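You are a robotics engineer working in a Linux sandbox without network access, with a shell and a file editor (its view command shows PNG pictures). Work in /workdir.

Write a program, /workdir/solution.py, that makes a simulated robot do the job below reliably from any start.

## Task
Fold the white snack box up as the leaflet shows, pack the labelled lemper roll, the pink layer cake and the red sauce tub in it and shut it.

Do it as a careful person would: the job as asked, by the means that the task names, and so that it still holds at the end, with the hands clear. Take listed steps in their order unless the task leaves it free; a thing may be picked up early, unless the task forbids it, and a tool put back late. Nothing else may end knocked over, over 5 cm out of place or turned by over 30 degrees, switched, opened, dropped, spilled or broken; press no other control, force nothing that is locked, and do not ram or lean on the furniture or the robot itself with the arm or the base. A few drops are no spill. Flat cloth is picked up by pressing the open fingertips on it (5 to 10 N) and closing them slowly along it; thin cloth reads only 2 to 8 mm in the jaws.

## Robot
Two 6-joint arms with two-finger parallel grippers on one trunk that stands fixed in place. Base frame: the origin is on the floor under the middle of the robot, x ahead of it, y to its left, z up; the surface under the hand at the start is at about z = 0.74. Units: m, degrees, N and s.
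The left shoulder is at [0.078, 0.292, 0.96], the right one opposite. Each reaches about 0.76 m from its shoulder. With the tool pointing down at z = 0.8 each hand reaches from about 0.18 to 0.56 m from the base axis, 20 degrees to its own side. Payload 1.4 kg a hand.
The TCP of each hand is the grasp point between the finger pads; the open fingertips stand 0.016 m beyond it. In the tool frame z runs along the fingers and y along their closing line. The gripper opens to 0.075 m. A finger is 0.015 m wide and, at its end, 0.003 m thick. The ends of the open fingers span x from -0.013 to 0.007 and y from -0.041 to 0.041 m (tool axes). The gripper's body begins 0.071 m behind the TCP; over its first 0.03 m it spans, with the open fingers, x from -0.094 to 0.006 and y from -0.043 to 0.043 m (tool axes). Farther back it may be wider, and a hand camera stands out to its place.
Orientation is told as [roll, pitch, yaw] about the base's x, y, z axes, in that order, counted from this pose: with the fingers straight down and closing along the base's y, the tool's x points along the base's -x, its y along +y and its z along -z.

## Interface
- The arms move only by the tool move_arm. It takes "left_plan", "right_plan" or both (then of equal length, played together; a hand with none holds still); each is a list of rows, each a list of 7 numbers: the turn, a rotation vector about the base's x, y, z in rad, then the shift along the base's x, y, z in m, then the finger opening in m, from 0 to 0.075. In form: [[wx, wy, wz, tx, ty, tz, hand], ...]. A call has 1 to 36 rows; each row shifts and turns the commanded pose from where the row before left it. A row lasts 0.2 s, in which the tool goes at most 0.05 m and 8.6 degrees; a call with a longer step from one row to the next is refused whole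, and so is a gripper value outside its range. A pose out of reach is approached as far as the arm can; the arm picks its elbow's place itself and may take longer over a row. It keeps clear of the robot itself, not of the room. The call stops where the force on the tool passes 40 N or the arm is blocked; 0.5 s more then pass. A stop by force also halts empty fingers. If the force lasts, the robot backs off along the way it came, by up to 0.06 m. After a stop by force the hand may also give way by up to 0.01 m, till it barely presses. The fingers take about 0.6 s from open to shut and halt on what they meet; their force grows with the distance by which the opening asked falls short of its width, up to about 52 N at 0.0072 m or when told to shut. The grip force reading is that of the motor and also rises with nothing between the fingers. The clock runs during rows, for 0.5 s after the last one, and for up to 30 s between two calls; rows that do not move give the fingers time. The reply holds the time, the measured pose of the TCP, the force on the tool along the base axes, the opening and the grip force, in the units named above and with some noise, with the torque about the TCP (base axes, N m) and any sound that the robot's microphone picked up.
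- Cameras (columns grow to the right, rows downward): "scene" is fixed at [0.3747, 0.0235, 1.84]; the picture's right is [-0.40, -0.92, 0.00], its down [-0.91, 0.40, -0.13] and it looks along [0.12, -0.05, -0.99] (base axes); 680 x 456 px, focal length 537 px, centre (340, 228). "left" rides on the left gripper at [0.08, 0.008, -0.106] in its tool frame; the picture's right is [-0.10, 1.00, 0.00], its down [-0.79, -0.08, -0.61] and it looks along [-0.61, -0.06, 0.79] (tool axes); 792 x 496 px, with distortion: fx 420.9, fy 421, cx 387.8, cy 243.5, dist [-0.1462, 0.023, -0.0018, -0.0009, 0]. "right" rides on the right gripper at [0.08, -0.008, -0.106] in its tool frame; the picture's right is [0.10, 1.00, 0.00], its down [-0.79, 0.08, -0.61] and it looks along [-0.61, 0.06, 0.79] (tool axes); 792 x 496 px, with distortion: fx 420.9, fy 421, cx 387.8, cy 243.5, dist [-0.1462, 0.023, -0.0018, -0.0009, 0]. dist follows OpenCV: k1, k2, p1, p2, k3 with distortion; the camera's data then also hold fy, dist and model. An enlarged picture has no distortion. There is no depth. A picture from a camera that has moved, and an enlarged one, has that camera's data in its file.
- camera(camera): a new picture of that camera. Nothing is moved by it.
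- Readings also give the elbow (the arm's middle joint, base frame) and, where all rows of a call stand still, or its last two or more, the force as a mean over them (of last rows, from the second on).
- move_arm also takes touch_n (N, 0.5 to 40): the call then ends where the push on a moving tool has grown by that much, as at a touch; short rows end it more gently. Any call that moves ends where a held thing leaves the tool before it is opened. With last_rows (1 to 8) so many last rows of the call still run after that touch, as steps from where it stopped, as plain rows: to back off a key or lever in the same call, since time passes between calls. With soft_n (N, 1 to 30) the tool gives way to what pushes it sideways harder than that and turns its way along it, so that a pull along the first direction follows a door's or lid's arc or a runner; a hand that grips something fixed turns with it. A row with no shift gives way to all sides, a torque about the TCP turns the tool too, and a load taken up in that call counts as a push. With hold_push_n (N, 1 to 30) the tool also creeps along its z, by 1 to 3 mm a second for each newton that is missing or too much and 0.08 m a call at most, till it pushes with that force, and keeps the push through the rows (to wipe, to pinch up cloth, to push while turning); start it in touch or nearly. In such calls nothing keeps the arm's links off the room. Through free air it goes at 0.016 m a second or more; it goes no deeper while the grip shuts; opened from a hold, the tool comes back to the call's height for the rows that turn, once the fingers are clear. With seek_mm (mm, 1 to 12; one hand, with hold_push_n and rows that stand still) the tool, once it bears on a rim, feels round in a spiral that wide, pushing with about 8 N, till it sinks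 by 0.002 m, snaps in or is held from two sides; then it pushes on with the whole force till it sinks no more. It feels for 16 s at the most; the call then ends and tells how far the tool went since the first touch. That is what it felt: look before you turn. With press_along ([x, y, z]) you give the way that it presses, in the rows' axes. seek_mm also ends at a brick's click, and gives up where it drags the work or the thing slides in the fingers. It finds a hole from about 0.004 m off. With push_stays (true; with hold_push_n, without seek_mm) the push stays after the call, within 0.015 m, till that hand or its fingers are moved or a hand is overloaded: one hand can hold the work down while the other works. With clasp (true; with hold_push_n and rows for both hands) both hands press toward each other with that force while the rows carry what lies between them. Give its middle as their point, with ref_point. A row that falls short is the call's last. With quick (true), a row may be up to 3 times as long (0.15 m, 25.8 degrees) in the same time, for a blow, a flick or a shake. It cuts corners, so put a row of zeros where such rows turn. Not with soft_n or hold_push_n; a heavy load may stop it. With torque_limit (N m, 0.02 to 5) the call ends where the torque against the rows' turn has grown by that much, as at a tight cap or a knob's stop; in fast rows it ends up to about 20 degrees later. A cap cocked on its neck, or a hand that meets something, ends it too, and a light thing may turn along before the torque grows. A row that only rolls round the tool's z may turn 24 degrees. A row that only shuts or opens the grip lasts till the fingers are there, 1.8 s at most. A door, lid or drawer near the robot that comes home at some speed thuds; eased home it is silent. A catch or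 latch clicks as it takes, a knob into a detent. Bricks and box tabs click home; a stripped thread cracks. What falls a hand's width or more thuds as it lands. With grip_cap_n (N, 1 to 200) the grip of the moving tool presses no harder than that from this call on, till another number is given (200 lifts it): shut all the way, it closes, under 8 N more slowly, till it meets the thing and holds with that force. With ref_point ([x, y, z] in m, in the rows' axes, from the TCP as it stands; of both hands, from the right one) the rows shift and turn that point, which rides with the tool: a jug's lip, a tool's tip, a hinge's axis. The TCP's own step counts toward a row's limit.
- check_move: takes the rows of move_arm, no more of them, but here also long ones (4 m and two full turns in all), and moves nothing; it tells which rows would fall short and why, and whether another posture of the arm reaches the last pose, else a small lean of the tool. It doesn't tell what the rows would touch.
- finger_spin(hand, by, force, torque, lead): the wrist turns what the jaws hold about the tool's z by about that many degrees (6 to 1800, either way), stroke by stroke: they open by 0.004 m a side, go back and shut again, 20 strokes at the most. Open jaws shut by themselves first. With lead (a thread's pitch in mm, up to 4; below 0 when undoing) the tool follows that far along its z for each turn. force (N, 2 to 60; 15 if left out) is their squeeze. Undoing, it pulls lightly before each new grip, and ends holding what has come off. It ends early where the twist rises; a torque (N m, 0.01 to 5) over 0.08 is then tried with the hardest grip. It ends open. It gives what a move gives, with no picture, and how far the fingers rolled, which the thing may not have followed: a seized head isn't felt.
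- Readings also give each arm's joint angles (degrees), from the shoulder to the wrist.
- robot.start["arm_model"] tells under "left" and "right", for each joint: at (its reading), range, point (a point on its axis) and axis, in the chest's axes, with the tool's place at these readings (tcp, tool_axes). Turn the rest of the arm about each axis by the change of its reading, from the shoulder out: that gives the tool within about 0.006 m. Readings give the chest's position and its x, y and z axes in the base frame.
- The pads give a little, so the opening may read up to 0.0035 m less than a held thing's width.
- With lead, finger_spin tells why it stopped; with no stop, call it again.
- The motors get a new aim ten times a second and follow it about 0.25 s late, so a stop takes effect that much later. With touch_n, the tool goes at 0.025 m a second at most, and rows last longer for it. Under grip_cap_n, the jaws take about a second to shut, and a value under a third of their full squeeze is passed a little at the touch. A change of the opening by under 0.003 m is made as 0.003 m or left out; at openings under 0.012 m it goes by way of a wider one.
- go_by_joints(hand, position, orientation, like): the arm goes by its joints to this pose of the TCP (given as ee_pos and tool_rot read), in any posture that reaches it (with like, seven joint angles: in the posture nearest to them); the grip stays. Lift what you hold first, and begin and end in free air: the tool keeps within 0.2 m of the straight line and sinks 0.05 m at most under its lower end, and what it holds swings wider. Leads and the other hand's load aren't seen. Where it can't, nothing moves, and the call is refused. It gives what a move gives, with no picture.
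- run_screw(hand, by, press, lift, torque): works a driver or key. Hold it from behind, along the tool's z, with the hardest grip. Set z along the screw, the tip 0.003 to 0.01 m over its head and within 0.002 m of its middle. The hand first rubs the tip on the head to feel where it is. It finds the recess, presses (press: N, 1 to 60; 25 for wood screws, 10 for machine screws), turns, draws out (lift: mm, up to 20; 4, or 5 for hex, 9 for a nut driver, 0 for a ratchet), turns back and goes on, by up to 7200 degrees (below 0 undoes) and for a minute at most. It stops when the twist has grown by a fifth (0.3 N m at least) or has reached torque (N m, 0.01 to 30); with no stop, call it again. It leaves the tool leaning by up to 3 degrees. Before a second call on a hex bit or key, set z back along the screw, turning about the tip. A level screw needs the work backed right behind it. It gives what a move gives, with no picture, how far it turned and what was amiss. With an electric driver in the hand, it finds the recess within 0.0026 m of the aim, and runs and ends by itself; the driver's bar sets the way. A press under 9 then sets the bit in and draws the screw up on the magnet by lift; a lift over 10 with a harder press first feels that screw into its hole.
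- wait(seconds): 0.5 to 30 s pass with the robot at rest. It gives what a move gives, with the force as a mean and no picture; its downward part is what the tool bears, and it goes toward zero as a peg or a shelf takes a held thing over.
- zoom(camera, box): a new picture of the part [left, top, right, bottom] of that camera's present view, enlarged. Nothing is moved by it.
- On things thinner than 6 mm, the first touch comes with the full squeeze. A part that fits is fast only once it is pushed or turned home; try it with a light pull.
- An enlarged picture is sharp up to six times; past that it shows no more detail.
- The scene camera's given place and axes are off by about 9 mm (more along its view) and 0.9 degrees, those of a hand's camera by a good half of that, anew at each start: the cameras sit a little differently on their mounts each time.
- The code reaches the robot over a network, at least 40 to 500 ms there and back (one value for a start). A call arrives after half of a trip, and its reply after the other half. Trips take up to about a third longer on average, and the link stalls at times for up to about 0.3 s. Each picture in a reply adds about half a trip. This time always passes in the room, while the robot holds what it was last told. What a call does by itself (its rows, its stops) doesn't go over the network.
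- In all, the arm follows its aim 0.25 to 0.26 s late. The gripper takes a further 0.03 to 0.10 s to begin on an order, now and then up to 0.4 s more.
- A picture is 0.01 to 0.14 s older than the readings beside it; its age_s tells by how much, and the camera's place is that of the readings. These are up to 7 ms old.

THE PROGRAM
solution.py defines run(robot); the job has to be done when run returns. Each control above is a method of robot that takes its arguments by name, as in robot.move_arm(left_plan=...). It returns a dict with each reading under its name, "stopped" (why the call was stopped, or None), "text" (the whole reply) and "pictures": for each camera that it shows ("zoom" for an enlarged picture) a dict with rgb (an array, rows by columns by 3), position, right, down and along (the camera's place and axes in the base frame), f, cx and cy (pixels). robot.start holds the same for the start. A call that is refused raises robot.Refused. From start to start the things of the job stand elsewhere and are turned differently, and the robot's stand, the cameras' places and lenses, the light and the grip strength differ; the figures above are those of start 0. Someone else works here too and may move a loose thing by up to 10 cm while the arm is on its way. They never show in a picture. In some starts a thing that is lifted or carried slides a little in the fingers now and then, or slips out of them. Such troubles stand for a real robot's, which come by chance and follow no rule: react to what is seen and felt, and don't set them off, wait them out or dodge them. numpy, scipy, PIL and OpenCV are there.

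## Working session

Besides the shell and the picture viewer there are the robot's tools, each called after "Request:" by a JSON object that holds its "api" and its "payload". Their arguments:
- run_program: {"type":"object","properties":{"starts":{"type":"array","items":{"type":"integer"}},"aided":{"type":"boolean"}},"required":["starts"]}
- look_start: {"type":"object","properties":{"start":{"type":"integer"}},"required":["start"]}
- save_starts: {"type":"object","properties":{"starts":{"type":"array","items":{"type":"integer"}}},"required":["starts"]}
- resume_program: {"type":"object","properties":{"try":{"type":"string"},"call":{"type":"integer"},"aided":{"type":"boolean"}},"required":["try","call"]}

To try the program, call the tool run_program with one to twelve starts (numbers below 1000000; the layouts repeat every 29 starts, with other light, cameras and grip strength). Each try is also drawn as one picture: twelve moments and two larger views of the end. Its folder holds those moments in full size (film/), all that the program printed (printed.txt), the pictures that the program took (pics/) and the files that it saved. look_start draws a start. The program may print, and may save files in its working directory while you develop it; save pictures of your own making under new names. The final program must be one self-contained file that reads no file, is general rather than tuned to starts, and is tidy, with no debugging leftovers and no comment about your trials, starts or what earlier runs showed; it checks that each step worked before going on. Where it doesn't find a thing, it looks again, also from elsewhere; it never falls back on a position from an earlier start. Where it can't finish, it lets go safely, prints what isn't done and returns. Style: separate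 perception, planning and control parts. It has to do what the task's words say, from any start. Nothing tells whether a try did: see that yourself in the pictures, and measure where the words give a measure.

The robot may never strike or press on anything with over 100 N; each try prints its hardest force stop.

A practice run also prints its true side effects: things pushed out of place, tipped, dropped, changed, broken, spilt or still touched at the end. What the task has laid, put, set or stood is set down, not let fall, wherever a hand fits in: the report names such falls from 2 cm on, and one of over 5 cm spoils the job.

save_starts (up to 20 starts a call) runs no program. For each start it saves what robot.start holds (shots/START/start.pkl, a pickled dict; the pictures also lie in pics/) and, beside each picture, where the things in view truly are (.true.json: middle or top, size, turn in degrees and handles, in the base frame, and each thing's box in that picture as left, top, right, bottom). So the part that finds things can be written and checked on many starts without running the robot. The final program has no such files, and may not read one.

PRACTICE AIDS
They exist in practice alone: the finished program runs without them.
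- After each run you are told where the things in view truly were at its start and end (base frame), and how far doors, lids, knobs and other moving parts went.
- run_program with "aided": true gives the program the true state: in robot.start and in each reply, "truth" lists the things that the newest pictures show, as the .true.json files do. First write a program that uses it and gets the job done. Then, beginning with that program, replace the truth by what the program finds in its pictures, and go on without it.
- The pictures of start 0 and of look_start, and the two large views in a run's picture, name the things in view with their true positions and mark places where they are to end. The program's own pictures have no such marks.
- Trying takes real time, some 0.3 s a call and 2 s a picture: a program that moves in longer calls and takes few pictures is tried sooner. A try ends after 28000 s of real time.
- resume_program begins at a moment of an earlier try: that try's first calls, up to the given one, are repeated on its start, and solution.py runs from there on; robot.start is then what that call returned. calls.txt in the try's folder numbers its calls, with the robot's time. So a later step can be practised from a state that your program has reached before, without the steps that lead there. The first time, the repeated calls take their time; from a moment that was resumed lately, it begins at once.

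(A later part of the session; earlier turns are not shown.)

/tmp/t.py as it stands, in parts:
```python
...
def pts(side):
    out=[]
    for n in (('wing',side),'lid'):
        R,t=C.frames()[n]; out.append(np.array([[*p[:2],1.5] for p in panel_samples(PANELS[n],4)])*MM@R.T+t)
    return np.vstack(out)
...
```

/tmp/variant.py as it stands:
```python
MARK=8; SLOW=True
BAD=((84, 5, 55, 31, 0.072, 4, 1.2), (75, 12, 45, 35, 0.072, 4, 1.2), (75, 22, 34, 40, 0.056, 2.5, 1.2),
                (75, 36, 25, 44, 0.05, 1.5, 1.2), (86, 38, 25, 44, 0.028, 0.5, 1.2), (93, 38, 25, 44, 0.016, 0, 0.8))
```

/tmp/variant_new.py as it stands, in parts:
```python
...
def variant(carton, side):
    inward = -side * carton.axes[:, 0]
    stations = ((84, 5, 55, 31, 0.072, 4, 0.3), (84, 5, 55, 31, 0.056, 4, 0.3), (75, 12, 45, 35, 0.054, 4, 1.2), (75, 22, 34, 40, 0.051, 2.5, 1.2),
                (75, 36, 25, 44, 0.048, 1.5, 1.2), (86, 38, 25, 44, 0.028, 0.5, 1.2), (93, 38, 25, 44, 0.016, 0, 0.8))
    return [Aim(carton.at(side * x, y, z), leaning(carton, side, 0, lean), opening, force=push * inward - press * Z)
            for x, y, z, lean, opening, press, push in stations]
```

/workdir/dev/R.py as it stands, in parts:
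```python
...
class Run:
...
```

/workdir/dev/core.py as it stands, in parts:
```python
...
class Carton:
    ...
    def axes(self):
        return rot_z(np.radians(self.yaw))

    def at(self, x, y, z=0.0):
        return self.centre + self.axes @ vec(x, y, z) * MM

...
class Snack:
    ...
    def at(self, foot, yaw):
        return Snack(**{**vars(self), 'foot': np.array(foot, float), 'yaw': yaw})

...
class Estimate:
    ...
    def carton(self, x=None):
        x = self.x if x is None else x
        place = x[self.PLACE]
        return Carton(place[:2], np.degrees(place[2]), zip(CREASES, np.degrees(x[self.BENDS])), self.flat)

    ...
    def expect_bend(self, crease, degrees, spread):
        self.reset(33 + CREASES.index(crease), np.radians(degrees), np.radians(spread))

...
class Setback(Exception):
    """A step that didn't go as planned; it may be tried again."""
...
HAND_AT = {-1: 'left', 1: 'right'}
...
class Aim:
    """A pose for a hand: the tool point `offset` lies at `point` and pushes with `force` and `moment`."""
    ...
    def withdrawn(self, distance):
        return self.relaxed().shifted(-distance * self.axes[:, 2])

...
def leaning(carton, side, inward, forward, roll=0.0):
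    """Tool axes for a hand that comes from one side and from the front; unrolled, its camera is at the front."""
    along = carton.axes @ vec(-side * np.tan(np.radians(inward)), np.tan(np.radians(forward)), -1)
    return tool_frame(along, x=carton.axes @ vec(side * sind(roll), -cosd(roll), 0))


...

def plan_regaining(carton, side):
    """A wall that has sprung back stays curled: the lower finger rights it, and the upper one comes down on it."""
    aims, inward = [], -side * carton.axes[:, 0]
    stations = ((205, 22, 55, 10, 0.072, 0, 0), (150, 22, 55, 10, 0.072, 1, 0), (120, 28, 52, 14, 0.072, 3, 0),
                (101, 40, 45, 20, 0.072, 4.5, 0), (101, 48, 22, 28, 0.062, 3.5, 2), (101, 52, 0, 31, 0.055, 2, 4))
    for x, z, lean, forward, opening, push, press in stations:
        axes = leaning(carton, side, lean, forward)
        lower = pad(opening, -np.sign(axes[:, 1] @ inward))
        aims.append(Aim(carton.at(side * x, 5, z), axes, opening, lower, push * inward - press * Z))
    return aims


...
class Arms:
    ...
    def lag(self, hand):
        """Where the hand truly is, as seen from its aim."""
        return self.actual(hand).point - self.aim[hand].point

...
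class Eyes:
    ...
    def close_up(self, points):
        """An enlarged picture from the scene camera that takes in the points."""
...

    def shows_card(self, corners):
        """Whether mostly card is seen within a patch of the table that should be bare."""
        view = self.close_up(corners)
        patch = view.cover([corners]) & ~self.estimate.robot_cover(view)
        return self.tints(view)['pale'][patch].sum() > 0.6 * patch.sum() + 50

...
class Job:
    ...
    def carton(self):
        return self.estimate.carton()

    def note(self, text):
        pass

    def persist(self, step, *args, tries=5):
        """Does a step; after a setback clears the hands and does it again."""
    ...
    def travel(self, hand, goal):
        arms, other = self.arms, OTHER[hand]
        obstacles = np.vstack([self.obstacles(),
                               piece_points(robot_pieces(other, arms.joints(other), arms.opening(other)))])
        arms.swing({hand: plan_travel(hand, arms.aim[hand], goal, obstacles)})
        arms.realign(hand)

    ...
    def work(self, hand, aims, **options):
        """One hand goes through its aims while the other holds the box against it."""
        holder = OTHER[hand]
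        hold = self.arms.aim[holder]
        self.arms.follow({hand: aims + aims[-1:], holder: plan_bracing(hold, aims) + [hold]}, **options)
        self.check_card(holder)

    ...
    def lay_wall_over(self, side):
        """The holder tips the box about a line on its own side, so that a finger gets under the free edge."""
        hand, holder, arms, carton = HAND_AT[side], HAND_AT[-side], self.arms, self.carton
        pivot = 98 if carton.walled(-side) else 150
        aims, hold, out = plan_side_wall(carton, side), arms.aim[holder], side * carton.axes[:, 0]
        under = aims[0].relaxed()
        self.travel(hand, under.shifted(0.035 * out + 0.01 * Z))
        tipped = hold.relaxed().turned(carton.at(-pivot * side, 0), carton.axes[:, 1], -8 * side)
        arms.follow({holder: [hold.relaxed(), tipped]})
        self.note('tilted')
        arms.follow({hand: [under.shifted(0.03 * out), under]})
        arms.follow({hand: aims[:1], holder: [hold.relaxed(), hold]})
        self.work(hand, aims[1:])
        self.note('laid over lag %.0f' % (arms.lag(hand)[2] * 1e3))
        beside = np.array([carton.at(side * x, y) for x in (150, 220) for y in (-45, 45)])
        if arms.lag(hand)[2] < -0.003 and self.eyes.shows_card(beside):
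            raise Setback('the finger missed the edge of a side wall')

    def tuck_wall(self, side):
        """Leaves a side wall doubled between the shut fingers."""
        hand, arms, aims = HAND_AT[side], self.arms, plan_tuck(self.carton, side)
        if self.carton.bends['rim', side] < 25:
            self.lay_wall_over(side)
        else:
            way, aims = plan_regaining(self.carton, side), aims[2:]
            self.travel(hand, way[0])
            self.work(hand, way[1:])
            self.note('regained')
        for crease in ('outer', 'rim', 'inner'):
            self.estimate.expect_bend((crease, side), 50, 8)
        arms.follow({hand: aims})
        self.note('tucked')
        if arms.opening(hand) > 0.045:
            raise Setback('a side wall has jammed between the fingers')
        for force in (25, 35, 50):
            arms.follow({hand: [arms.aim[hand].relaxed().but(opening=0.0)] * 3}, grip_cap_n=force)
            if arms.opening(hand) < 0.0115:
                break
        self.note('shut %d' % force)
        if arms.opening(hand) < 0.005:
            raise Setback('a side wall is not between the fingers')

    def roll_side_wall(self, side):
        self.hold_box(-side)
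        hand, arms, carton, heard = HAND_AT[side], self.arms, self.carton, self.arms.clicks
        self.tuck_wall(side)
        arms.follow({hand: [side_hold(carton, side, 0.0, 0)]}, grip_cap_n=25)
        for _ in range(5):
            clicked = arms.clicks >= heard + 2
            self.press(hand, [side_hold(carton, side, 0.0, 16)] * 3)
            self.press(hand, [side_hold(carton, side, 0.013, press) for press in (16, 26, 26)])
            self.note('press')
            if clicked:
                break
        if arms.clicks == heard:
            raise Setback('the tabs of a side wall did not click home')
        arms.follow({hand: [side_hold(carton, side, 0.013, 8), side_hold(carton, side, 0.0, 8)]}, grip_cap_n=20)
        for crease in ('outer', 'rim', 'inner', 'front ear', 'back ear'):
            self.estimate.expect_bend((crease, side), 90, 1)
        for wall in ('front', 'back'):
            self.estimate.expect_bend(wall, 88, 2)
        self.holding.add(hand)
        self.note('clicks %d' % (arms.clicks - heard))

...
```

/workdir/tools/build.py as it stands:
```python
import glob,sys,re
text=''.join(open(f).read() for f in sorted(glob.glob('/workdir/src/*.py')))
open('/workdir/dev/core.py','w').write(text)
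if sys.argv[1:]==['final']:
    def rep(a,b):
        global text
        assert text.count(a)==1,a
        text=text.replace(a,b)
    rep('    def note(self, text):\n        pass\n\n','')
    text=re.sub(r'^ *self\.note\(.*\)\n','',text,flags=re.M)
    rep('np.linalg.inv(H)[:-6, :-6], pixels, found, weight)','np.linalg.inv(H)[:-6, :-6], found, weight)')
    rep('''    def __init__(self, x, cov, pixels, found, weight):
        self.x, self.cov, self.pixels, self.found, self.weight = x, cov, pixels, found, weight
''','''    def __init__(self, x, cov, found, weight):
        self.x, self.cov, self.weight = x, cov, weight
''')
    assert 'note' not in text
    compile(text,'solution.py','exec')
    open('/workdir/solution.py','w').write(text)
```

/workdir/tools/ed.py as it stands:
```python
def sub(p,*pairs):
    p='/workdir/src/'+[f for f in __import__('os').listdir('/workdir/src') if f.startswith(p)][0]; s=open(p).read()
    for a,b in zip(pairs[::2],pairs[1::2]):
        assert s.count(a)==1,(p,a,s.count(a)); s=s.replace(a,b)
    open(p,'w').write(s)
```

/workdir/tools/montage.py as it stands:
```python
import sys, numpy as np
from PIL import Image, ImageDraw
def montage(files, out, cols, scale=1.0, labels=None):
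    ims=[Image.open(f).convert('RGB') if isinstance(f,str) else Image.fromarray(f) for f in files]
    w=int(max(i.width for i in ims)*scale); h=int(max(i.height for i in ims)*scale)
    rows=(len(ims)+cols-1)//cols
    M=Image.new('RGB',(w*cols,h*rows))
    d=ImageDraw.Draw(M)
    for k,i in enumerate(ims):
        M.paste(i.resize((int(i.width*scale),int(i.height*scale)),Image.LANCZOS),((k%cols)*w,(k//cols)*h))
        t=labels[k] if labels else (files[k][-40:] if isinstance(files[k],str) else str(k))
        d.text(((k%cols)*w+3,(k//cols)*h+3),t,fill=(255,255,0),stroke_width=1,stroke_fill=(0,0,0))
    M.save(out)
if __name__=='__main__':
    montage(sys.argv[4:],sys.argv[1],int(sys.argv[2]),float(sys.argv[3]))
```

```bash
cd /workdir && sed -n 140,250p src/b_model.py; grep -n "def robot_pieces" -B22 -A22 src/a_math.py src/b_model.py | head -5
```

```text
           for t in np.arange(0, 1, min(1, spacing / 2 / np.linalg.norm(b - a)))]
    low, high = panel.hull.min(0), panel.hull.max(0)
    grid = [(x, y) for x in np.arange(low[0], high[0], 2 * spacing) for y in np.arange(low[1], high[1], 2 * spacing)
            if cv2.pointPolygonTest(panel.hull.astype(np.float32), (x, y), False) > 0]
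    flat = np.array(rim + grid)
    return np.column_stack([flat, np.full(len(flat), HALF_CARD)]) * MM


PANEL_SAMPLES = {name: panel_samples(panel) for name, panel in PANELS.items()}


def carton_points(carton, without=()):
    return np.vstack([PANEL_SAMPLES[n] @ R.T + t for n, (R, t) in carton.frames().items() if n not in without])


# ----------------------------------------------------------------------------
# The snacks. A snack's frame has x across it, y along it and z up from its foot; lengths in mm.
# ----------------------------------------------------------------------------
def prism(outline, *levels):
    return np.array([(x, y, z) for z in levels for x, y in outline], float)


def oblong(width, length):
    return [(sx * width / 2, sy * length / 2) for sx in (-1, 1) for sy in (-1, 1)]


def disc(diameter):
    return arc(0, 0, diameter / 2, 0, 337.5, 16)


class Snack:
    """Shape and colours of a thing to pack, the grip that it bears (N), and where it stands."""

    def __init__(self, name, body, face, colour, face_colour, squeeze, foot=0 * Z, yaw=0.0):
        self.name, self.body, self.face, self.colour, self.face_colour = name, body, face, colour, face_colour
        self.squeeze, self.foot, self.yaw = squeeze, foot, yaw

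    @property
    def size(self):
        return np.ptp(self.body, axis=0) * MM

    @property
    def round(self):
        return abs(self.size[0] - self.size[1]) < MM

    def at(self, foot, yaw):
        return Snack(**{**vars(self), 'foot': np.array(foot, float), 'yaw': yaw})

    def placed(self, points):
        return points * MM @ rot_z(np.radians(self.yaw)).T + self.foot

    def points(self):
        return piece_points([self.placed(self.body)])


SNACKS = [Snack('lemper roll', np.vstack([prism(oblong(38, 60), 7, 27), prism(oblong(26, 58), 0, 34)]),
                prism(oblong(29, 56), 34), 'green', 'pale', 2.5),
          Snack('layer cake', prism(oblong(32, 60), 0, 22), prism(oblong(32, 60), 22), 'pink', 'pink', 2.0),
          Snack('sauce tub', np.vstack([prism(disc(47), 22, 26), prism(disc(40), 0)]),
                prism(disc(36), 26), 'red', 'pale', 4.5)]


# ----------------------------------------------------------------------------
# The robot's shape, as convex pieces given by their corners
# ----------------------------------------------------------------------------
def cuboid(xs, ys, zs):
    return np.array([(x, y, z) for x in xs for y in ys for z in zs], float)


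def piece_points(pieces):
    """Corners of convex pieces and points on the lines between them."""
    return np.vstack([(c[:, None] * t + c[::3] * (1 - t)).reshape(-1, 3) for c in pieces for t in (0.2, 0.5, 0.8)]
                     + pieces)


def rod(a, b, radius):
    axis = unit(b - a)
    u = unit(np.cross(axis, X if abs(axis[0]) < 0.7 else Y))
    ring = np.array([cosd(t) * u + sind(t) * np.cross(axis, u) for t in range(0, 360, 45)]) * radius
    return np.vstack([a + ring, b + ring])


FINGER_SECTIONS = np.array([[(5, 0, 16), (-8, 0, 15), (6, 3, 15), (-8, 3, 15)],
                            [(11, 0, -58), (11, 22, -58), (-59, 0, -58), (-59, 16, -58)],
                            [(12, 0, -72), (12, 23, -72), (-90, 0, -72), (-90, 16, -72)]], float)
FINGER = [np.vstack(FINGER_SECTIONS[:2]), np.vstack(FINGER_SECTIONS[1:])]
PALM = [cuboid((-94, 6), (-50, 50), (-95, -71)), rod(vec(-44, 0, -90), vec(-44, 0, -140), 34)]
CAMERA_MOUNT = [rod(vec(-20, 0, -125), vec(85, 0, -118), 7), cuboid((72, 106), (-24, 24), (-136, -102))]


def gripper_pieces(opening):
    """The gripper's pieces in the tool frame (m): fingers, palm, camera."""
    fingers = [(piece + vec(0, opening / MM / 2, 0)) * vec(1, s, 1) for piece in FINGER for s in (1, -1)]
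    return [piece * MM for piece in fingers + PALM + CAMERA_MOUNT]


def slider_piece(opening, hand):
    """The plate that carries one finger and reaches across the hand camera's view."""
    ends = (vec(-38, 24) + opening / MM / 2) * SIDE[hand]
    return cuboid((-20, 12), ends, (-80, -66)) * MM


def arm_pieces(hand, q):
    """Wrist motor, wrist, forearm and upper arm in the base frame."""
    _, _, joints, axes = arm_links(hand, q)
    motor = rod(joints[4] - 0.035 * SIDE[hand] * axes[4], joints[4] + 0.098 * SIDE[hand] * axes[4], 0.036)
    return [motor] + [rod(joints[i], joints[i + 1], 0.048) for i in (3, 2, 1)]


def robot_pieces(hand, q, opening):
    p, R = forward(hand, q)
src/b_model.py-227-CAMERA_MOUNT = [rod(vec(-20, 0, -125), vec(85, 0, -118), 7), cuboid((72, 106), (-24, 24), (-136, -102))]
src/b_model.py-228-
src/b_model.py-229-
src/b_model.py-230-def gripper_pieces(opening):
src/b_model.py-231-    """The gripper's pieces in the tool frame (m): fingers, palm, camera."""
```

```bash
cd /workdir && ls runs/121_start178/pics | tail -12; python3 tools/montage.py view/a.png 3 0.7 $(ls runs/121_start178/pics/*zoom.png | tail -6)
```

```text
266_zoom.json
266_zoom.png
269_zoom.json
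269_zoom.png
271_zoom.json
271_zoom.png
273_zoom.json
273_zoom.png
275_zoom.json
275_zoom.png
278_zoom.json
278_zoom.png
```

```bash
cd /workdir && sed -i 's/np.array(\[\[\*p\[:2\],1.5\] for p in panel_samples(PANELS\[n\],4)\])\*MM@R.T+t/panel_samples(PANELS[n],4)@R.T+t/' /tmp/t.py && python3 /tmp/t.py
```

```text
1 60/8/38 60/21/38 60/33/38 60/49/40 60/66/43 48/82/49 43/99/56 45/106/58 48/114/59 50/113/60 52/112/63 48/100/64 41/90/65 32/79/64 23/70/64 26/61/63
1 46/20/33 32/20/33 19/20/33 9/23/35 -2/26/37 -5/31/42 -5/37/47 5/41/57 14/45/57 16/47/61
1 50/19/34 40/19/35 30/19/36 21/22/39 15/25/43 11/30/48 11/36/48 16/40/49 26/44/52 21/46/58
1 52/19/34 44/19/37 38/18/40 34/21/44 28/24/42 24/30/42 21/36/42 22/40/45 33/44/49 25/46/57
1 53/18/35 48/18/38 45/18/42 42/21/40 36/24/38 32/30/37 30/35/38 27/39/42 38/44/47 27/46/56
-1 60/8/38 60/21/38 60/33/38 60/49/40 60/66/43 48/82/49 43/99/56 45/106/58 48/114/59 50/113/60 52/112/63 48/100/64 41/90/65 32/79/64 23/70/64 21/61/63
-1 46/20/33 32/20/33 19/20/33 9/23/35 -2/26/37 -5/31/42 -5/37/47 5/41/57 16/45/57 20/47/61
-1 50/19/34 40/19/35 29/19/36 21/22/39 15/25/43 11/30/48 11/36/48 16/40/49 25/44/52 26/46/58
-1 52/19/34 44/19/37 38/18/40 34/21/44 28/24/42 24/30/42 21/36/42 22/40/45 25/44/49 29/46/57
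-1 53/18/35 48/18/38 45/18/42 42/21/40 36/24/38 32/30/37 30/35/38 27/39/42 27/44/47 31/46/56
```

View /workdir/view/a.png

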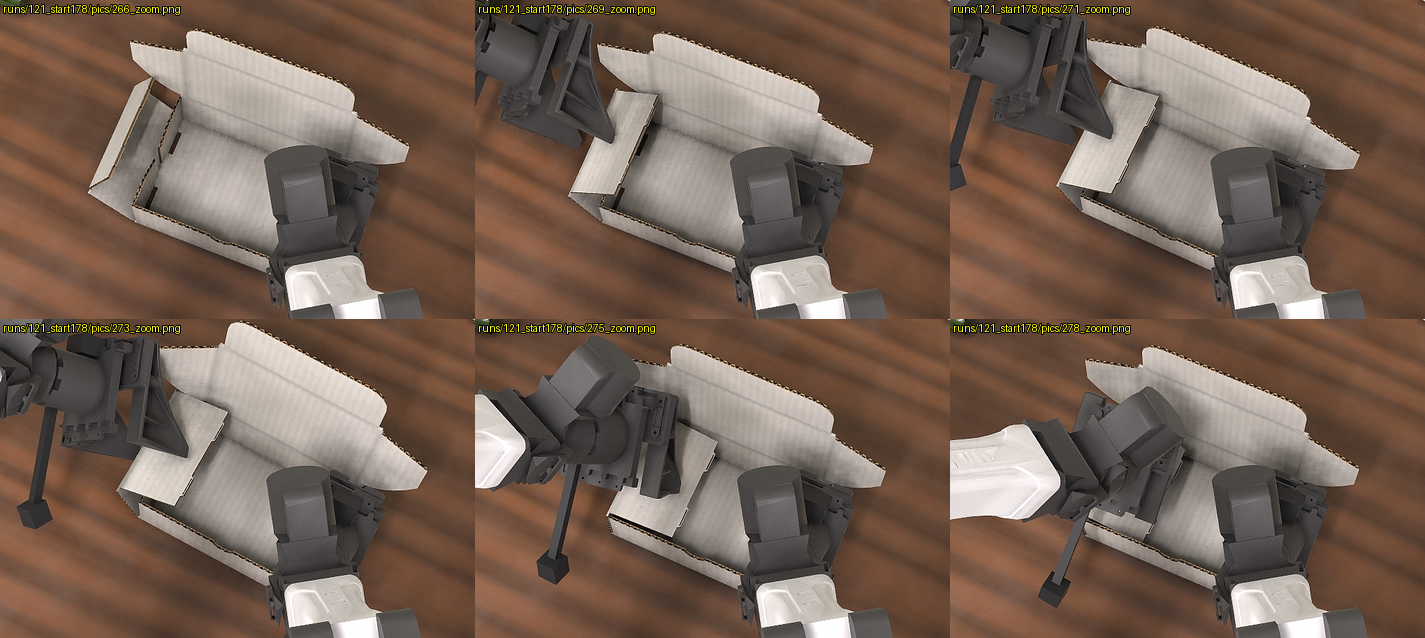

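```bash
cd /workdir && cat > /tmp/p2.py <<'EOF'
import sys; sys.path.insert(0,'/workdir/tools')
from ed import sub
sub('d','''((205, 22, 55, 10, 0.072, 0, 0), (150, 22, 55, 10, 0.072, 1, 0), (120, 28, 52, 14, 0.072, 3, 0),
                (101, 40, 45, 20, 0.072, 4.5, 0), (101, 48, 22, 28, 0.062, 3.5, 2), (101, 52, 0, 31, 0.055, 2, 4))''',
'''((205, 22, 55, 30, 0.072, 0, 0), (150, 22, 55, 35, 0.072, 0.7, 0), (120, 28, 52, 40, 0.072, 2, 0),
                (101, 40, 45, 40, 0.072, 3, 0), (101, 48, 22, 36, 0.062, 2.5, 2), (101, 52, 0, 31, 0.055, 1.5, 4))''')
EOF
python3 /tmp/p2.py && python3 tools/build.py && sed -i 's/SLOW=True/SLOW=False/' /tmp/variant.py
```

```text
(no output)
```

Request:
{"api": "resume_program", "payload": {"try": "runs/115_start178", "call": 214, "aided": true}}

```text
start 178: the program ran to its end; ended at 467 s after 21 calls; force stops 0; side effects: sb box right side is still touched; sb box right inner is still touched; sb box left side is still touched; sb box left inner is still touched; sb box right roll is still touched; sb box left roll is still touched; picture: runs/122_start178/film.png
truly, at the start (base frame, m): white snack box middle [0.437, -0.146, 0.741], turned -152.0 degrees; labelled lemper roll middle [0.506, 0.13, 0.757], turned 96.0 degrees; white snack box inside top [0.439, -0.149, 0.743], turned -152.0 degrees; pink layer cake middle [0.65, 0.2, 0.751], turned -111.0 degrees; red sauce tub middle [0.35, -0.476, 0.753], turned -108.0 degrees; white snack box right wall top middle [0.29, -0.223, 0.741], turned to 0.0 degrees (shut 90.0, open 0.0); white snack box right inner wall middle [0.259, -0.24, 0.741], turned to 0.0 degrees (shut 90.0, open 0.0); white snack box right outer wall middle [0.321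, -0.207, 0.741], turned to 0.0 degrees (shut 90.0, open 0.0); white snack box right back ear middle [0.372, -0.285, 0.741], turned to 0.0 degrees (shut 90.0, open 0.0); white snack box right front ear middle [0.286, -0.121, 0.741], turned to -0.0 degrees (shut 90.0, open 0.0); white snack box right lid wing middle [0.426, -0.363, 0.741], turned to 0.0 degrees (shut 90.0, open 0.0); white snack box back wall middle [0.481, -0.229, 0.741], turned to -0.0 degrees (shut 90.0, open 0.0); white snack box front wall middle [0.394, -0.063, 0.741], turned to 0.0 degrees (shut 90.0, open 0.0); white snack box lid middle [0.524, -0.311, 0.741], turned to -0.0 degrees (shut 90.0, open 0.0); white snack box tuck flap middle [0.566, -0.389, 0.741], turned to -0.0 degrees (shut 90.0, open 0.0); white snack box left back ear middle [0.589, -0.171, 0.741], turned to 0.0 degrees (shut 90.0, open 0.0)
truly, at the end (base frame, m): white snack box middle [0.442, 0.004, 0.741], turned -90.0 degrees; labelled lemper roll middle [0.552, 0.341, 0.757], turned -176.0 degrees; white snack box inside top [0.446, 0.004, 0.743], turned -90.0 degrees; pink layer cake middle [0.556, 0.436, 0.751], turned -135.0 degrees; red sauce tub middle [0.35, -0.476, 0.753], turned -108.0 degrees; white snack box right outer wall middle [0.442, -0.095, 0.774], turned to 90.0 degrees (shut 90.0, open 0.0); white snack box right inner wall middle [0.442, -0.088, 0.774], turned to 89.6 degrees (shut 90.0, open 0.0); white snack box left inner wall middle [0.442, 0.095, 0.774], turned to 87.9 degrees (shut 90.0, open 0.0); white snack box left outer wall middle [0.442, 0.102, 0.774], turned to 90.3 degrees (shut 90.0, open 0.0); white snack box left back ear middle [0.477, 0.099, 0.773], turned to 89.8 degrees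 (shut 90.0, open 0.0); white snack box right back ear middle [0.477, -0.091, 0.773], turned to 89.6 degrees (shut 90.0, open 0.0); white snack box right wall top middle [0.442, -0.091, 0.806], turned to 90.9 degrees (shut 90.0, open 0.0); white snack box right front ear middle [0.408, -0.091, 0.773], turned to 89.6 degrees (shut 90.0, open 0.0); white snack box left front ear middle [0.408, 0.099, 0.773], turned to 89.8 degrees (shut 90.0, open 0.0); white snack box back wall middle [0.504, 0.004, 0.774], turned to 89.0 degrees (shut 90.0, open 0.0); white snack box left lid wing middle [0.505, 0.115, 0.867], turned to 1.3 degrees (shut 90.0, open 0.0)
truly, parts that move: white snack box right wall top turns from 90 (shut) to 0 (open) degrees: 0 at the start, 0 to 90.9 on the way, 90.9 at the end; white snack box right inner wall turns from 90 (shut) to 0 (open) degrees: 0 at the start, 0 to 89.6 on the way, 89.6 at the end; white snack box right outer wall turns from 90 (shut) to 0 (open) degrees: 0 at the start, 0 to 90.4 on the way, 90 at the end; white snack box right back ear turns from 90 (shut) to 0 (open) degrees: 0 at the start, 0 to 90 on the way, 89.6 at the end; white snack box right front ear turns from 90 (shut) to 0 (open) degrees: -0 at the start, -0 to 89.9 on the way, 89.6 at the end; white snack box right lid wing turns from 90 (shut) to 0 (open) degrees: 0 at the start, 0 to 1.4 on the way, 1.4 at the end; white snack box back wall turns from 90 (shut) to 0 (open) degrees: -0 at the start, -0 to 89 on the way, 89 at the end; white snack box front wall turns from 90 (shut) to 0 (open) degrees: 0 at the start, 0 to 89.2 on the way, 89.2 at the end
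[1s 0.79 w239]#216 looked l(-87,-68,94)F(-0,-0,1)o21 r(94,-40,66)F(1,1,-8)o9 box d(-9,-8,1) |
#221 laid over lag -3 l(-43,1,70)F(-0,-0,-2)o72 r(99,-38,66)F(-0,0,-8)o9 box d(-1,-1,-1) | o-=82.1 r-=88.1 i-=12.2
#222 tucked l(-98,20,15)F(1,5,-2)o60 r(99,-38,66)F(-0,0,-8)o9 box d(0,-0,-2) | fe-=89.2 o-=54.9 r-=60.1 i-=46.9
#222 setback: a side wall has jammed between the fingers l(-98,20,15)F(1,5,-2)o60 r(99,-38,66)F(-0,0,-8)o9 box d(0,-0,-2) |
[2s 0.76 w336]#225 looked r(92,-41,66)F(-0,0,-7)o9 box d(-9,-8,1) | o-=45.3? r-=45.7? i-=21.3?
#227 regained l(-99,-2,43)F(1,-0,-1)o56 r(91,-41,66)F(0,-0,-7)o9 box d(-10,-10,3) | fe-=90.1 o-=90.4 i-=34.8
#228 tucked l(-87,32,23)F(0,1,-1)o17 r(93,-42,66)F(-0,0,-8)o9 box d(-7,-6,-0) | i-=97.2
#229 shut 25 l(-91,33,22)F(-0,1,-1)o9 r(93,-42,66)F(-0,0,-8)o9 box d(-7,-6,-0) | i-=110.6
#235 clicks 2 l(-93,-33,67)F(-0,1,-8)o9 r(93,-42,66)F(-0,0,-8)o9 box d(-7,-6,-0) | o-=90.3 i-=87.9
```

Request:
{"api": "resume_program", "payload": {"try": "runs/115_start178", "call": 198, "aided": true}}

```text
start 178: the program ran to its end; ended at 481 s after 48 calls; force stops 0; side effects: sb box right front ear is still touched; sb box left back ear is still touched; picture: runs/123_start178/film.png
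truly, at the start (base frame, m): white snack box middle [0.437, -0.146, 0.741], turned -152.0 degrees; labelled lemper roll middle [0.506, 0.13, 0.757], turned 96.0 degrees; white snack box inside top [0.439, -0.149, 0.743], turned -152.0 degrees; pink layer cake middle [0.65, 0.2, 0.751], turned -111.0 degrees; red sauce tub middle [0.35, -0.476, 0.753], turned -108.0 degrees; white snack box right wall top middle [0.29, -0.223, 0.741], turned to 0.0 degrees (shut 90.0, open 0.0); white snack box right inner wall middle [0.259, -0.24, 0.741], turned to 0.0 degrees (shut 90.0, open 0.0); white snack box right outer wall middle [0.321, -0.207, 0.741], turned to 0.0 degrees (shut 90.0, open 0.0); white snack box right back ear middle [0.372, -0.285, 0.741], turned to 0.0 degrees (shut 90.0, open 0.0); white snack box right front ear middle [0.286, -0.121, 0.741], turned to -0.0 degrees (shut 90.0, open 0.0); white snack box right lid wing middle [0.426, -0.363, 0.741], turned to 0.0 degrees (shut 90.0, open 0.0); white snack box back wall middle [0.481, -0.229, 0.741], turned to -0.0 degrees (shut 90.0, open 0.0); white snack box front wall middle [0.394, -0.063, 0.741], turned to 0.0 degrees (shut 90.0, open 0.0); white snack box lid middle [0.524, -0.311, 0.741], turned to -0.0 degrees (shut 90.0, open 0.0); white snack box tuck flap middle [0.566, -0.389, 0.741], turned to -0.0 degrees (shut 90.0, open 0.0); white snack box left back ear middle [0.589, -0.171, 0.741], turned to 0.0 degrees (shut 90.0, open 0.0)
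truly, at the end (base frame, m): white snack box middle [0.417, 0.006, 0.742], turned -89.0 degrees; labelled lemper roll middle [0.552, 0.341, 0.757], turned -176.0 degrees; pink layer cake middle [0.556, 0.436, 0.751], turned -135.0 degrees; red sauce tub middle [0.35, -0.476, 0.753], turned -108.0 degrees; white snack box left back ear middle [0.46, 0.101, 0.779], turned to 90.7 degrees (shut 90.0, open 0.0); white snack box right front ear middle [0.377, -0.089, 0.778], turned to 90.7 degrees (shut 90.0, open 0.0); white snack box left outer wall middle [0.416, 0.137, 0.742], turned to 0.0 degrees (shut 90.0, open 0.0); white snack box right back ear middle [0.462, -0.091, 0.779], turned to 85.0 degrees (shut 90.0, open 0.0); white snack box right outer wall middle [0.419, -0.125, 0.742], turned to 0.4 degrees (shut 90.0, open 0.0); white snack box left front ear middle [0.375, 0.1, 0.778], turned to 91.3 degrees (shut 90.0, open 0.0); white snack box left wall top middle [0.415, 0.173, 0.742], turned to 0.1 degrees (shut 90.0, open 0.0); white snack box right wall top middle [0.419, -0.161, 0.742], turned to 0.0 degrees (shut 90.0, open 0.0); white snack box back wall middle [0.488, 0.007, 0.773], turned to 74.2 degrees (shut 90.0, open 0.0); white snack box front wall middle [0.349, 0.005, 0.773], turned to 78.2 degrees (shut 90.0, open 0.0); white snack box left lid wing middle [0.51, 0.118, 0.863], turned to 1.3 degrees (shut 90.0, open 0.0); white snack box left inner wall middle [0.415, 0.208, 0.742], turned to 0.1 degrees (shut 90.0, open 0.0)
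truly, parts that move: white snack box right wall top turns from 90 (shut) to 0 (open) degrees: 0 at the start, 0 to 0 on the way, 0 at the end; white snack box right inner wall turns from 90 (shut) to 0 (open) degrees: 0 at the start, 0 to 0 on the way, -0 at the end; white snack box right outer wall turns from 90 (shut) to 0 (open) degrees: 0 at the start, 0 to 2.2 on the way, 0.4 at the end; white snack box right back ear turns from 90 (shut) to 0 (open) degrees: 0 at the start, -1.5 to 115.9 on the way, 85 at the end; white snack box right front ear turns from 90 (shut) to 0 (open) degrees: -0 at the start, -0 to 91.5 on the way, 90.7 at the end; white snack box right lid wing turns from 90 (shut) to 0 (open) degrees: 0 at the start, 0 to 1.5 on the way, 1.4 at the end; white snack box back wall turns from 90 (shut) to 0 (open) degrees: -0 at the start, -0 to 138.8 on the way, 74.2 at the end; white snack box front wall turns from 90 (shut) to 0 (open) degrees: 0 at the start, -4.4 to 117.3 on the way, 78.2 at the end
[1s 0.38 w272 REJECTED][2s 0.63 w106][3s 0.68 w358]#219 looked r(238,111,202)F(-98,52,-68)o0 box d(-8,-9,1) | front=69.1 back=78.6 o+=0.0 i+=-0.0
      est/true r+ 90/-0, i+ 90/-0, o+ 90/0, front 89/69
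#224 setback: the right hand does not have the card l(-51,-10,61)F(0,1,-2)o72 r(238,112,198)F(-99,52,-68)o0 box d(-8,-9,1) |
[4s 0.59 w348]#231 looked box d(-8,-6,2) |
      est/true r+ 90/-0, i+ 90/-0, o+ 90/0
[5s 0.61 w345]#232 looked box d(-8,-6,2) |
      est/true r+ 90/-0, i+ 90/-0, o+ 90/0
[6s 0.75 w298][7s 0.82 w288]#238 looked r(91,-11,52)F(1,-4,-7)o2 box d(-9,-7,2) | front=71.1 fe+=90.1
      est/true r+ 90/-0, i+ 90/-0, o+ 90/0, front 83/71
#243 laid over lag -13 l(-50,-11,60)F(-0,1,-1)o72 r(88,-16,50)F(1,-1,-8)o2 box d(-18,-28,10) | front=73.4 fe+=83.3
#245 tucked l(-85,38,24)F(-0,-1,1)o19 r(88,-17,50)F(1,-1,-8)o2 box d(-12,-16,3) tilt1 | front=74.1 back=74.7 fe+=89.9 be-=104.7
#246 shut 25 l(-93,38,23)F(0,-1,1)o2 r(90,-18,49)F(1,-1,-9)o2 box d(-8,-15,1) tilt1 | front=75.1 fe+=91.5 be-=90.3
#246 setback: a side wall is not between the fingers l(-93,38,23)F(0,-1,1)o2 r(90,-18,49)F(1,-1,-9)o2 box d(-8,-15,1) tilt1 |
[8s 0.57 w294]#251 looked box d(-9,-12,1) | front=66.6?
      est/true r+ 90/0, i+ 90/-0, o+ 90/0, o- 50/0, r- 49/0, i- 50/0
[9s 0.59 w292]#252 looked box d(-9,-8,1) |
      est/true r+ 90/0, i+ 90/-0, o+ 90/0, o- 49/0, r- 50/0, i- 50/0
[10s 0.59 w268][11s 0.61 w272]#258 looked r(91,-5,46)F(0,1,-11)o2 box d(-8,-10,1) | front=75.2 fe+=89.5
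      est/true r+ 90/0, i+ 90/-0, o+ 90/0, front 82/75, lid -5/1
#260 regained l(-94,-4,42)F(-0,0,-1)o55 r(91,-5,45)F(1,-0,-9)o2 box d(-9,-11,1) | front=77.2 fe-=92.9
#261 tucked l(-84,37,25)F(-0,0,1)o32 r(92,-5,45)F(0,-0,-9)o2 box d(-8,-10,0) | back=74.1 fe-=91.3
#262 shut 25 l(-91,38,24)F(-0,-0,1)o3 r(92,-6,44)F(1,-1,-9)o2 box d(-6,-11,0) | front=78.2 fe+=90.7
SETBACK a side wall is not between the fingers
```

```bash
cd /workdir && cat > /tmp/p3.py <<'EOF'
import sys; sys.path.insert(0,'/workdir/tools')
from ed import sub
sub('f','''    def shows_card(self, corners):
        """Whether mostly card is seen within a patch of the table that should be bare."""
        view = self.close_up(corners)
''','''    def shows_card(self, view, corners):
        """Whether mostly card is seen within a patch of the table."""
''')
sub('d','''def plan_regaining(carton, side):''','''def flat_wall_patch(carton, side):
    """The part of the table that a side wall covers only while it lies flat."""
    return np.array([carton.at(side * x, y) for x in (160, 220) for y in (-45, 45)])


def plan_regaining(carton, side):''')
sub('g','''        beside = np.array([carton.at(side * x, y) for x in (150, 220) for y in (-45, 45)])
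        if arms.lag(hand)[2] < -0.003 and self.eyes.shows_card(beside):
            raise Setback('the finger missed the edge of a side wall')
''','''        patch = flat_wall_patch(carton, side)
        if arms.lag(hand)[2] < -0.003 and self.eyes.shows_card(self.eyes.close_up(patch), patch):
            raise Setback('the finger missed the edge of a side wall')

    def expect_side_wall(self, side, angle, spread):
        for crease in ('outer', 'rim', 'inner'):
            self.estimate.expect_bend((crease, side), angle, spread)

    def wall_is_curled(self, side):
        """Whether a side wall has been laid over and has sprung back; in doubt, the hand looks."""
        hand = HAND_AT[side]
        if self.carton.bends['rim', side] > 25:
            self.travel(hand, plan_regaining(self.carton, side)[0].withdrawn(0.06))
            if self.eyes.shows_card(self.eyes.view(hand), flat_wall_patch(self.carton, side)):
                self.expect_side_wall(side, 0, 1)
        return self.carton.bends['rim', side] > 25
''')
sub('g','''        if self.carton.bends['rim', side] < 25:
            self.lay_wall_over(side)
        else:
            way, aims = plan_regaining(self.carton, side), aims[2:]
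            self.travel(hand, way[0])
            self.work(hand, way[1:])
            self.note('regained')
        for crease in ('outer', 'rim', 'inner'):
            self.estimate.expect_bend((crease, side), 50, 8)
''','''        if self.wall_is_curled(side):
            self.work(hand, plan_regaining(self.carton, side))
            self.note('regained')
            aims = aims[2:]
        else:
            self.lay_wall_over(side)
        self.expect_side_wall(side, 50, 8)
''')
sub('g','''        for crease in ('outer', 'rim', 'inner', 'front ear', 'back ear'):
            self.estimate.expect_bend((crease, side), 90, 1)
''','''        self.expect_side_wall(side, 90, 1)
        for ear in ('front ear', 'back ear'):
            self.estimate.expect_bend((ear, side), 90, 1)
''')
EOF
python3 /tmp/p3.py && python3 tools/build.py && cat > /tmp/exp_tuck4.py <<'EOF'
import sys,os; sys.path.insert(0,'/workdir/dev')
from R import *
import core
S=os.getcwd().split('start')[-1]
exec(open('/tmp/variant.py').read())
def old_tuck(carton, side):
    inward = -side * carton.axes[:, 0]
    return [Aim(carton.at(side * x, y, z), leaning(carton, side, 0, lean), opening, force=push * inward - press * Z)
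            for x, y, z, lean, opening, press, push in BAD]
def run(robot):
    with open('log.txt','w',buffering=1) as f, contextlib.redirect_stdout(f):
        R=Run(robot,'115_start%s/7'%S); J=R.J
        good=core.plan_tuck; state={'n':0}
        def plan(c,s):
            state['n']+=1
            return old_tuck(c,s) if state['n']==1 else good(c,s)
        core.plan_tuck=plan
        try:
            J.expect_side_wall(J.bench.side,50,8)   # wrong belief, to be corrected by the look
            J.persist(J.roll_side_wall,J.bench.side,tries=3)
            # second wall: let go of it just before the press
            press=J.press; seen=[]
            def once(*a):
                if not seen: seen.append(1); raise Setback('injected')
                return press(*a)
            J.press=once
            J.persist(J.roll_side_wall,-J.bench.side,tries=3)
        except Setback as e: print('SETBACK',e)
    print(''.join(l[:170].rstrip()+'\n' for l in open('log.txt') if not l.startswith(('  NOTE','Trying','!!')) and 'tilted' not in l and ' press ' not in l))
EOF
cp /tmp/exp_tuck4.py solution.py
```

```text
(no output)
```

Request:
{"api": "resume_program", "payload": {"try": "runs/115_start178", "call": 198, "aided": true}}

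```text
start 178: the program ran to its end; ended at 474 s after 42 calls; force stops 0; side effects: sb box right side is still touched; sb box right inner is still touched; sb box left side is still touched; sb box left inner is still touched; sb box right roll is still touched; sb box left roll is still touched; picture: runs/124_start178/film.png
truly, at the start (base frame, m): white snack box middle [0.437, -0.146, 0.741], turned -152.0 degrees; labelled lemper roll middle [0.506, 0.13, 0.757], turned 96.0 degrees; white snack box inside top [0.439, -0.149, 0.743], turned -152.0 degrees; pink layer cake middle [0.65, 0.2, 0.751], turned -111.0 degrees; red sauce tub middle [0.35, -0.476, 0.753], turned -108.0 degrees; white snack box right wall top middle [0.29, -0.223, 0.741], turned to 0.0 degrees (shut 90.0, open 0.0); white snack box right inner wall middle [0.259, -0.24, 0.741], turned to 0.0 degrees (shut 90.0, open 0.0); white snack box right outer wall middle [0.321, -0.207, 0.741], turned to 0.0 degrees (shut 90.0, open 0.0); white snack box right back ear middle [0.372, -0.285, 0.741], turned to 0.0 degrees (shut 90.0, open 0.0); white snack box right front ear middle [0.286, -0.121, 0.741], turned to -0.0 degrees (shut 90.0, open 0.0); white snack box right lid wing middle [0.426, -0.363, 0.741], turned to 0.0 degrees (shut 90.0, open 0.0); white snack box back wall middle [0.481, -0.229, 0.741], turned to -0.0 degrees (shut 90.0, open 0.0); white snack box front wall middle [0.394, -0.063, 0.741], turned to 0.0 degrees (shut 90.0, open 0.0); white snack box lid middle [0.524, -0.311, 0.741], turned to -0.0 degrees (shut 90.0, open 0.0); white snack box tuck flap middle [0.566, -0.389, 0.741], turned to -0.0 degrees (shut 90.0, open 0.0); white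 snack box left back ear middle [0.589, -0.171, 0.741], turned to 0.0 degrees (shut 90.0, open 0.0)
truly, at the end (base frame, m): white snack box middle [0.447, 0.006, 0.742], turned -88.0 degrees; labelled lemper roll middle [0.552, 0.341, 0.757], turned -176.0 degrees; white snack box inside top [0.451, 0.006, 0.743], turned -88.0 degrees; pink layer cake middle [0.556, 0.436, 0.751], turned -135.0 degrees; red sauce tub middle [0.35, -0.476, 0.753], turned -108.0 degrees; white snack box right outer wall middle [0.45, -0.092, 0.774], turned to 89.6 degrees (shut 90.0, open 0.0); white snack box right inner wall middle [0.45, -0.086, 0.774], turned to 89.8 degrees (shut 90.0, open 0.0); white snack box left outer wall middle [0.443, 0.104, 0.774], turned to 90.0 degrees (shut 90.0, open 0.0); white snack box left inner wall middle [0.443, 0.098, 0.774], turned to 88.0 degrees (shut 90.0, open 0.0); white snack box right back ear middle [0.484, -0.088, 0.773], turned to 89.5 degrees (shut 90.0, open 0.0); white snack box right front ear middle [0.415, -0.09, 0.773], turned to 89.5 degrees (shut 90.0, open 0.0); white snack box right wall top middle [0.45, -0.089, 0.807], turned to 90.6 degrees (shut 90.0, open 0.0); white snack box left wall top middle [0.443, 0.101, 0.806], turned to 92.5 degrees (shut 90.0, open 0.0); white snack box back wall middle [0.509, 0.008, 0.774], turned to 88.9 degrees (shut 90.0, open 0.0); white snack box left lid wing middle [0.506, 0.12, 0.867], turned to 1.3 degrees (shut 90.0, open 0.0); white snack box front wall middle [0.385, 0.004, 0.774], turned to 89.0 degrees (shut 90.0, open 0.0)
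truly, parts that move: white snack box right wall top turns from 90 (shut) to 0 (open) degrees: 0 at the start, 0 to 90.7 on the way, 90.6 at the end; white snack box right inner wall turns from 90 (shut) to 0 (open) degrees: 0 at the start, 0 to 116.1 on the way, 89.8 at the end; white snack box right outer wall turns from 90 (shut) to 0 (open) degrees: 0 at the start, 0 to 90.3 on the way, 89.6 at the end; white snack box right back ear turns from 90 (shut) to 0 (open) degrees: 0 at the start, 0 to 90 on the way, 89.5 at the end; white snack box right front ear turns from 90 (shut) to 0 (open) degrees: -0 at the start, -0 to 91.2 on the way, 89.5 at the end; white snack box right lid wing turns from 90 (shut) to 0 (open) degrees: 0 at the start, 0 to 1.5 on the way, 1.4 at the end; white snack box back wall turns from 90 (shut) to 0 (open) degrees: -0 at the start, -0 to 88.9 on the way, 88.9 at the end; white snack box front wall turns from 90 (shut) to 0 (open) degrees: 0 at the start, 0 to 89.7 on the way, 89 at the end
[1s 0.72 w255]#199 looked l(-51,-61,38)F(1,0,-9)o2 r(172,123,104)F(0,-0,-0)o0 box d(-9,-8,1) |
      est/true r+ 45/-0, i+ 46/-0, be+ 93/85
#206 laid over lag 0 l(-52,-59,38)F(1,0,-10)o2 r(40,1,73)F(0,0,-4)o72 box d(-10,-6,1) | front=89.3 be+=89.9 o+=85.7 r+=77.3 i+=17.6 o-=0.7
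#207 tucked l(-52,-57,38)F(1,-0,-9)o2 r(86,25,17)F(0,2,0)o20 box d(-13,-2,3) | fe+=89.5 o+=89.4 r+=63.2 i+=106.2
#208 shut 25 l(-52,-57,38)F(1,-0,-9)o2 r(91,26,15)F(1,1,1)o9 box d(-13,-2,4) | back=82.0 o+=90.1 r+=64.0 i+=115.6
#216 clicks 2 l(-52,-56,38)F(1,-0,-9)o2 r(91,-37,66)F(1,2,-9)o9 box d(-13,-1,3) | i+=89.8
[2s 0.78 w238]#218 looked l(-86,-69,94)F(-1,-0,2)o21 r(93,-47,66)F(1,2,-9)o9 box d(-9,-8,1) |
#223 laid over lag -2 l(-43,2,71)F(-0,-0,-3)o72 r(99,-41,67)F(-0,-0,-7)o9 box d(-0,4,-0) tilt1 | o-=81.1 r-=89.6 i-=11.6
#224 tucked l(-78,35,24)F(-1,0,1)o22 r(99,-41,67)F(-0,-0,-8)o9 box d(1,5,-1) tilt1 | fe-=89.5 o-=89.0 r-=86.9 i-=78.7
#225 shut 25 l(-84,35,24)F(-1,1,0)o9 r(100,-41,67)F(-0,0,-8)o9 box d(1,5,-1) tilt1 | o-=90.0 r-=70.0 i-=110.0
#226 setback: injected l(-87,-31,75)F(-0,4,-5)o9 r(100,-41,67)F(-0,0,-8)o9 box d(1,5,-1) tilt1 |
[3s 0.52 w282]#229 looked r(96,-49,67)F(-0,0,-8)o9 box d(-5,-8,2) tilt1 | r-=74.7? i-=103.9
      est/true i- 51/104
#232 regained l(-96,-5,40)F(0,-0,-1)o56 r(95,-49,66)F(0,-0,-8)o9 box d(-7,-11,3) tilt1 | r-=76.7 i-=102.5
#233 tucked l(-84,39,24)F(-0,-1,2)o27 r(96,-49,67)F(-0,-0,-8)o9 box d(-6,-9,2) tilt1 |
#234 shut 25 l(-90,40,23)F(-0,-2,2)o9 r(96,-49,67)F(-0,0,-8)o9 box d(-5,-9,2) tilt1 | r-=78.1
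#240 clicks 2 l(-92,-27,67)F(-1,-1,-6)o9 r(97,-49,66)F(-0,0,-8)o9 box d(-5,-9,2) | r-=92.5
```

```bash
cd /workdir; grep -n "setback\|^==" runs/115_start113/log.txt | cut -c1-150 | grep -B1 setback; sed -n '/== 17/,$p' runs/115_start113/log.txt | cut -c1-170 | grep -v "^Trying\|^!!"
```

```text
5:== 1 lay the blank out
19:#50 setback: the layer cake is not where it was box d(3,4,-2) | 
30:#71 setback: the layer cake is not in the fingers box d(3,4,-2) | 
35:#79 setback: the layer cake is not where it was box d(3,4,-1) | 
--
144:== 12 pack the layer cake
158:#338 setback: stopped in row 1 (left hand): the held thing left the tool; the commanded pose is now the measured one l(-198,-37,113)F(0,-0,0)o53 b
173:#365 setback: the layer cake is not where it was l(-220,-81,50)F(1,1,-3)o75 box d(8,5,-1) | 
== 17 shut the lid
[104s 0.80 w251]#473 looked l(-139,20,148)F(-1,0,1)o63 r(92,-10,55)F(0,0,-11)o9 box d(9,5,-2) | 
[105l 0.53 w41]#475 looked l(-43,30,233)F(-0,-0,1)o68 r(92,-10,55)F(0,0,-11)o9 box d(9,5,-2) | lid=-1.0
#476 entered lag [ -7.   3. -11.] l(-32,21,157)F(0,2,-3)o53 r(93,-11,55)F(0,0,-11)o9 box d(9,5,-2) | lid=0.4 flap=127.4
#477 astride lag [-6. -5. -9.] l(-31,35,150)F(0,-0,-3)o37 r(93,-11,55)F(0,0,-11)o9 box d(9,5,-2) | lid=4.8 flap=134.4
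#480 lid 54 lag 6 l(-28,-14,117)F(1,-1,-5)o37 box d(9,1,-2) | back=91.2 lid=40.8 flap=135.2 r+=88.0? w+=87.7
#481 lid 62 l(-28,-22,106)F(1,-0,-5)o37 box d(9,1,-2) | lid=51.0 flap=134.0
#482 lid 70 l(-28,-29,94)F(2,1,-6)o37 box d(9,1,-2) | lid=62.1 flap=132.1 w+=88.5
#483 lid 74 l(-28,-33,86)F(2,1,-6)o37 box d(9,1,-2) | lid=68.9 flap=131.2
#484 shutting lag 0 l(-28,-19,67)F(1,-0,-8)o64 box d(9,-2,-1) | lid=91.1 flap=88.6
[106s 0.66 w227]#488 looked box d(9,5,-2) | 
#490 measured lid 92.0 true lid=91.0 l(-173,-2,129)F(0,-0,-0)o75 box d(9,5,-2) | 
MARK 17 call 491 t=1016
END ok | front=89.2 back=91.2? lid=91.0? flap=88.6? fe+=89.5 be+=89.5? o+=89.6 r+=88.0 i+=91.3 w+=89.1 fe-=89.5 be-=89.6 o-=89.6 r-=87.6 i-=91.7 w-=92.4
```

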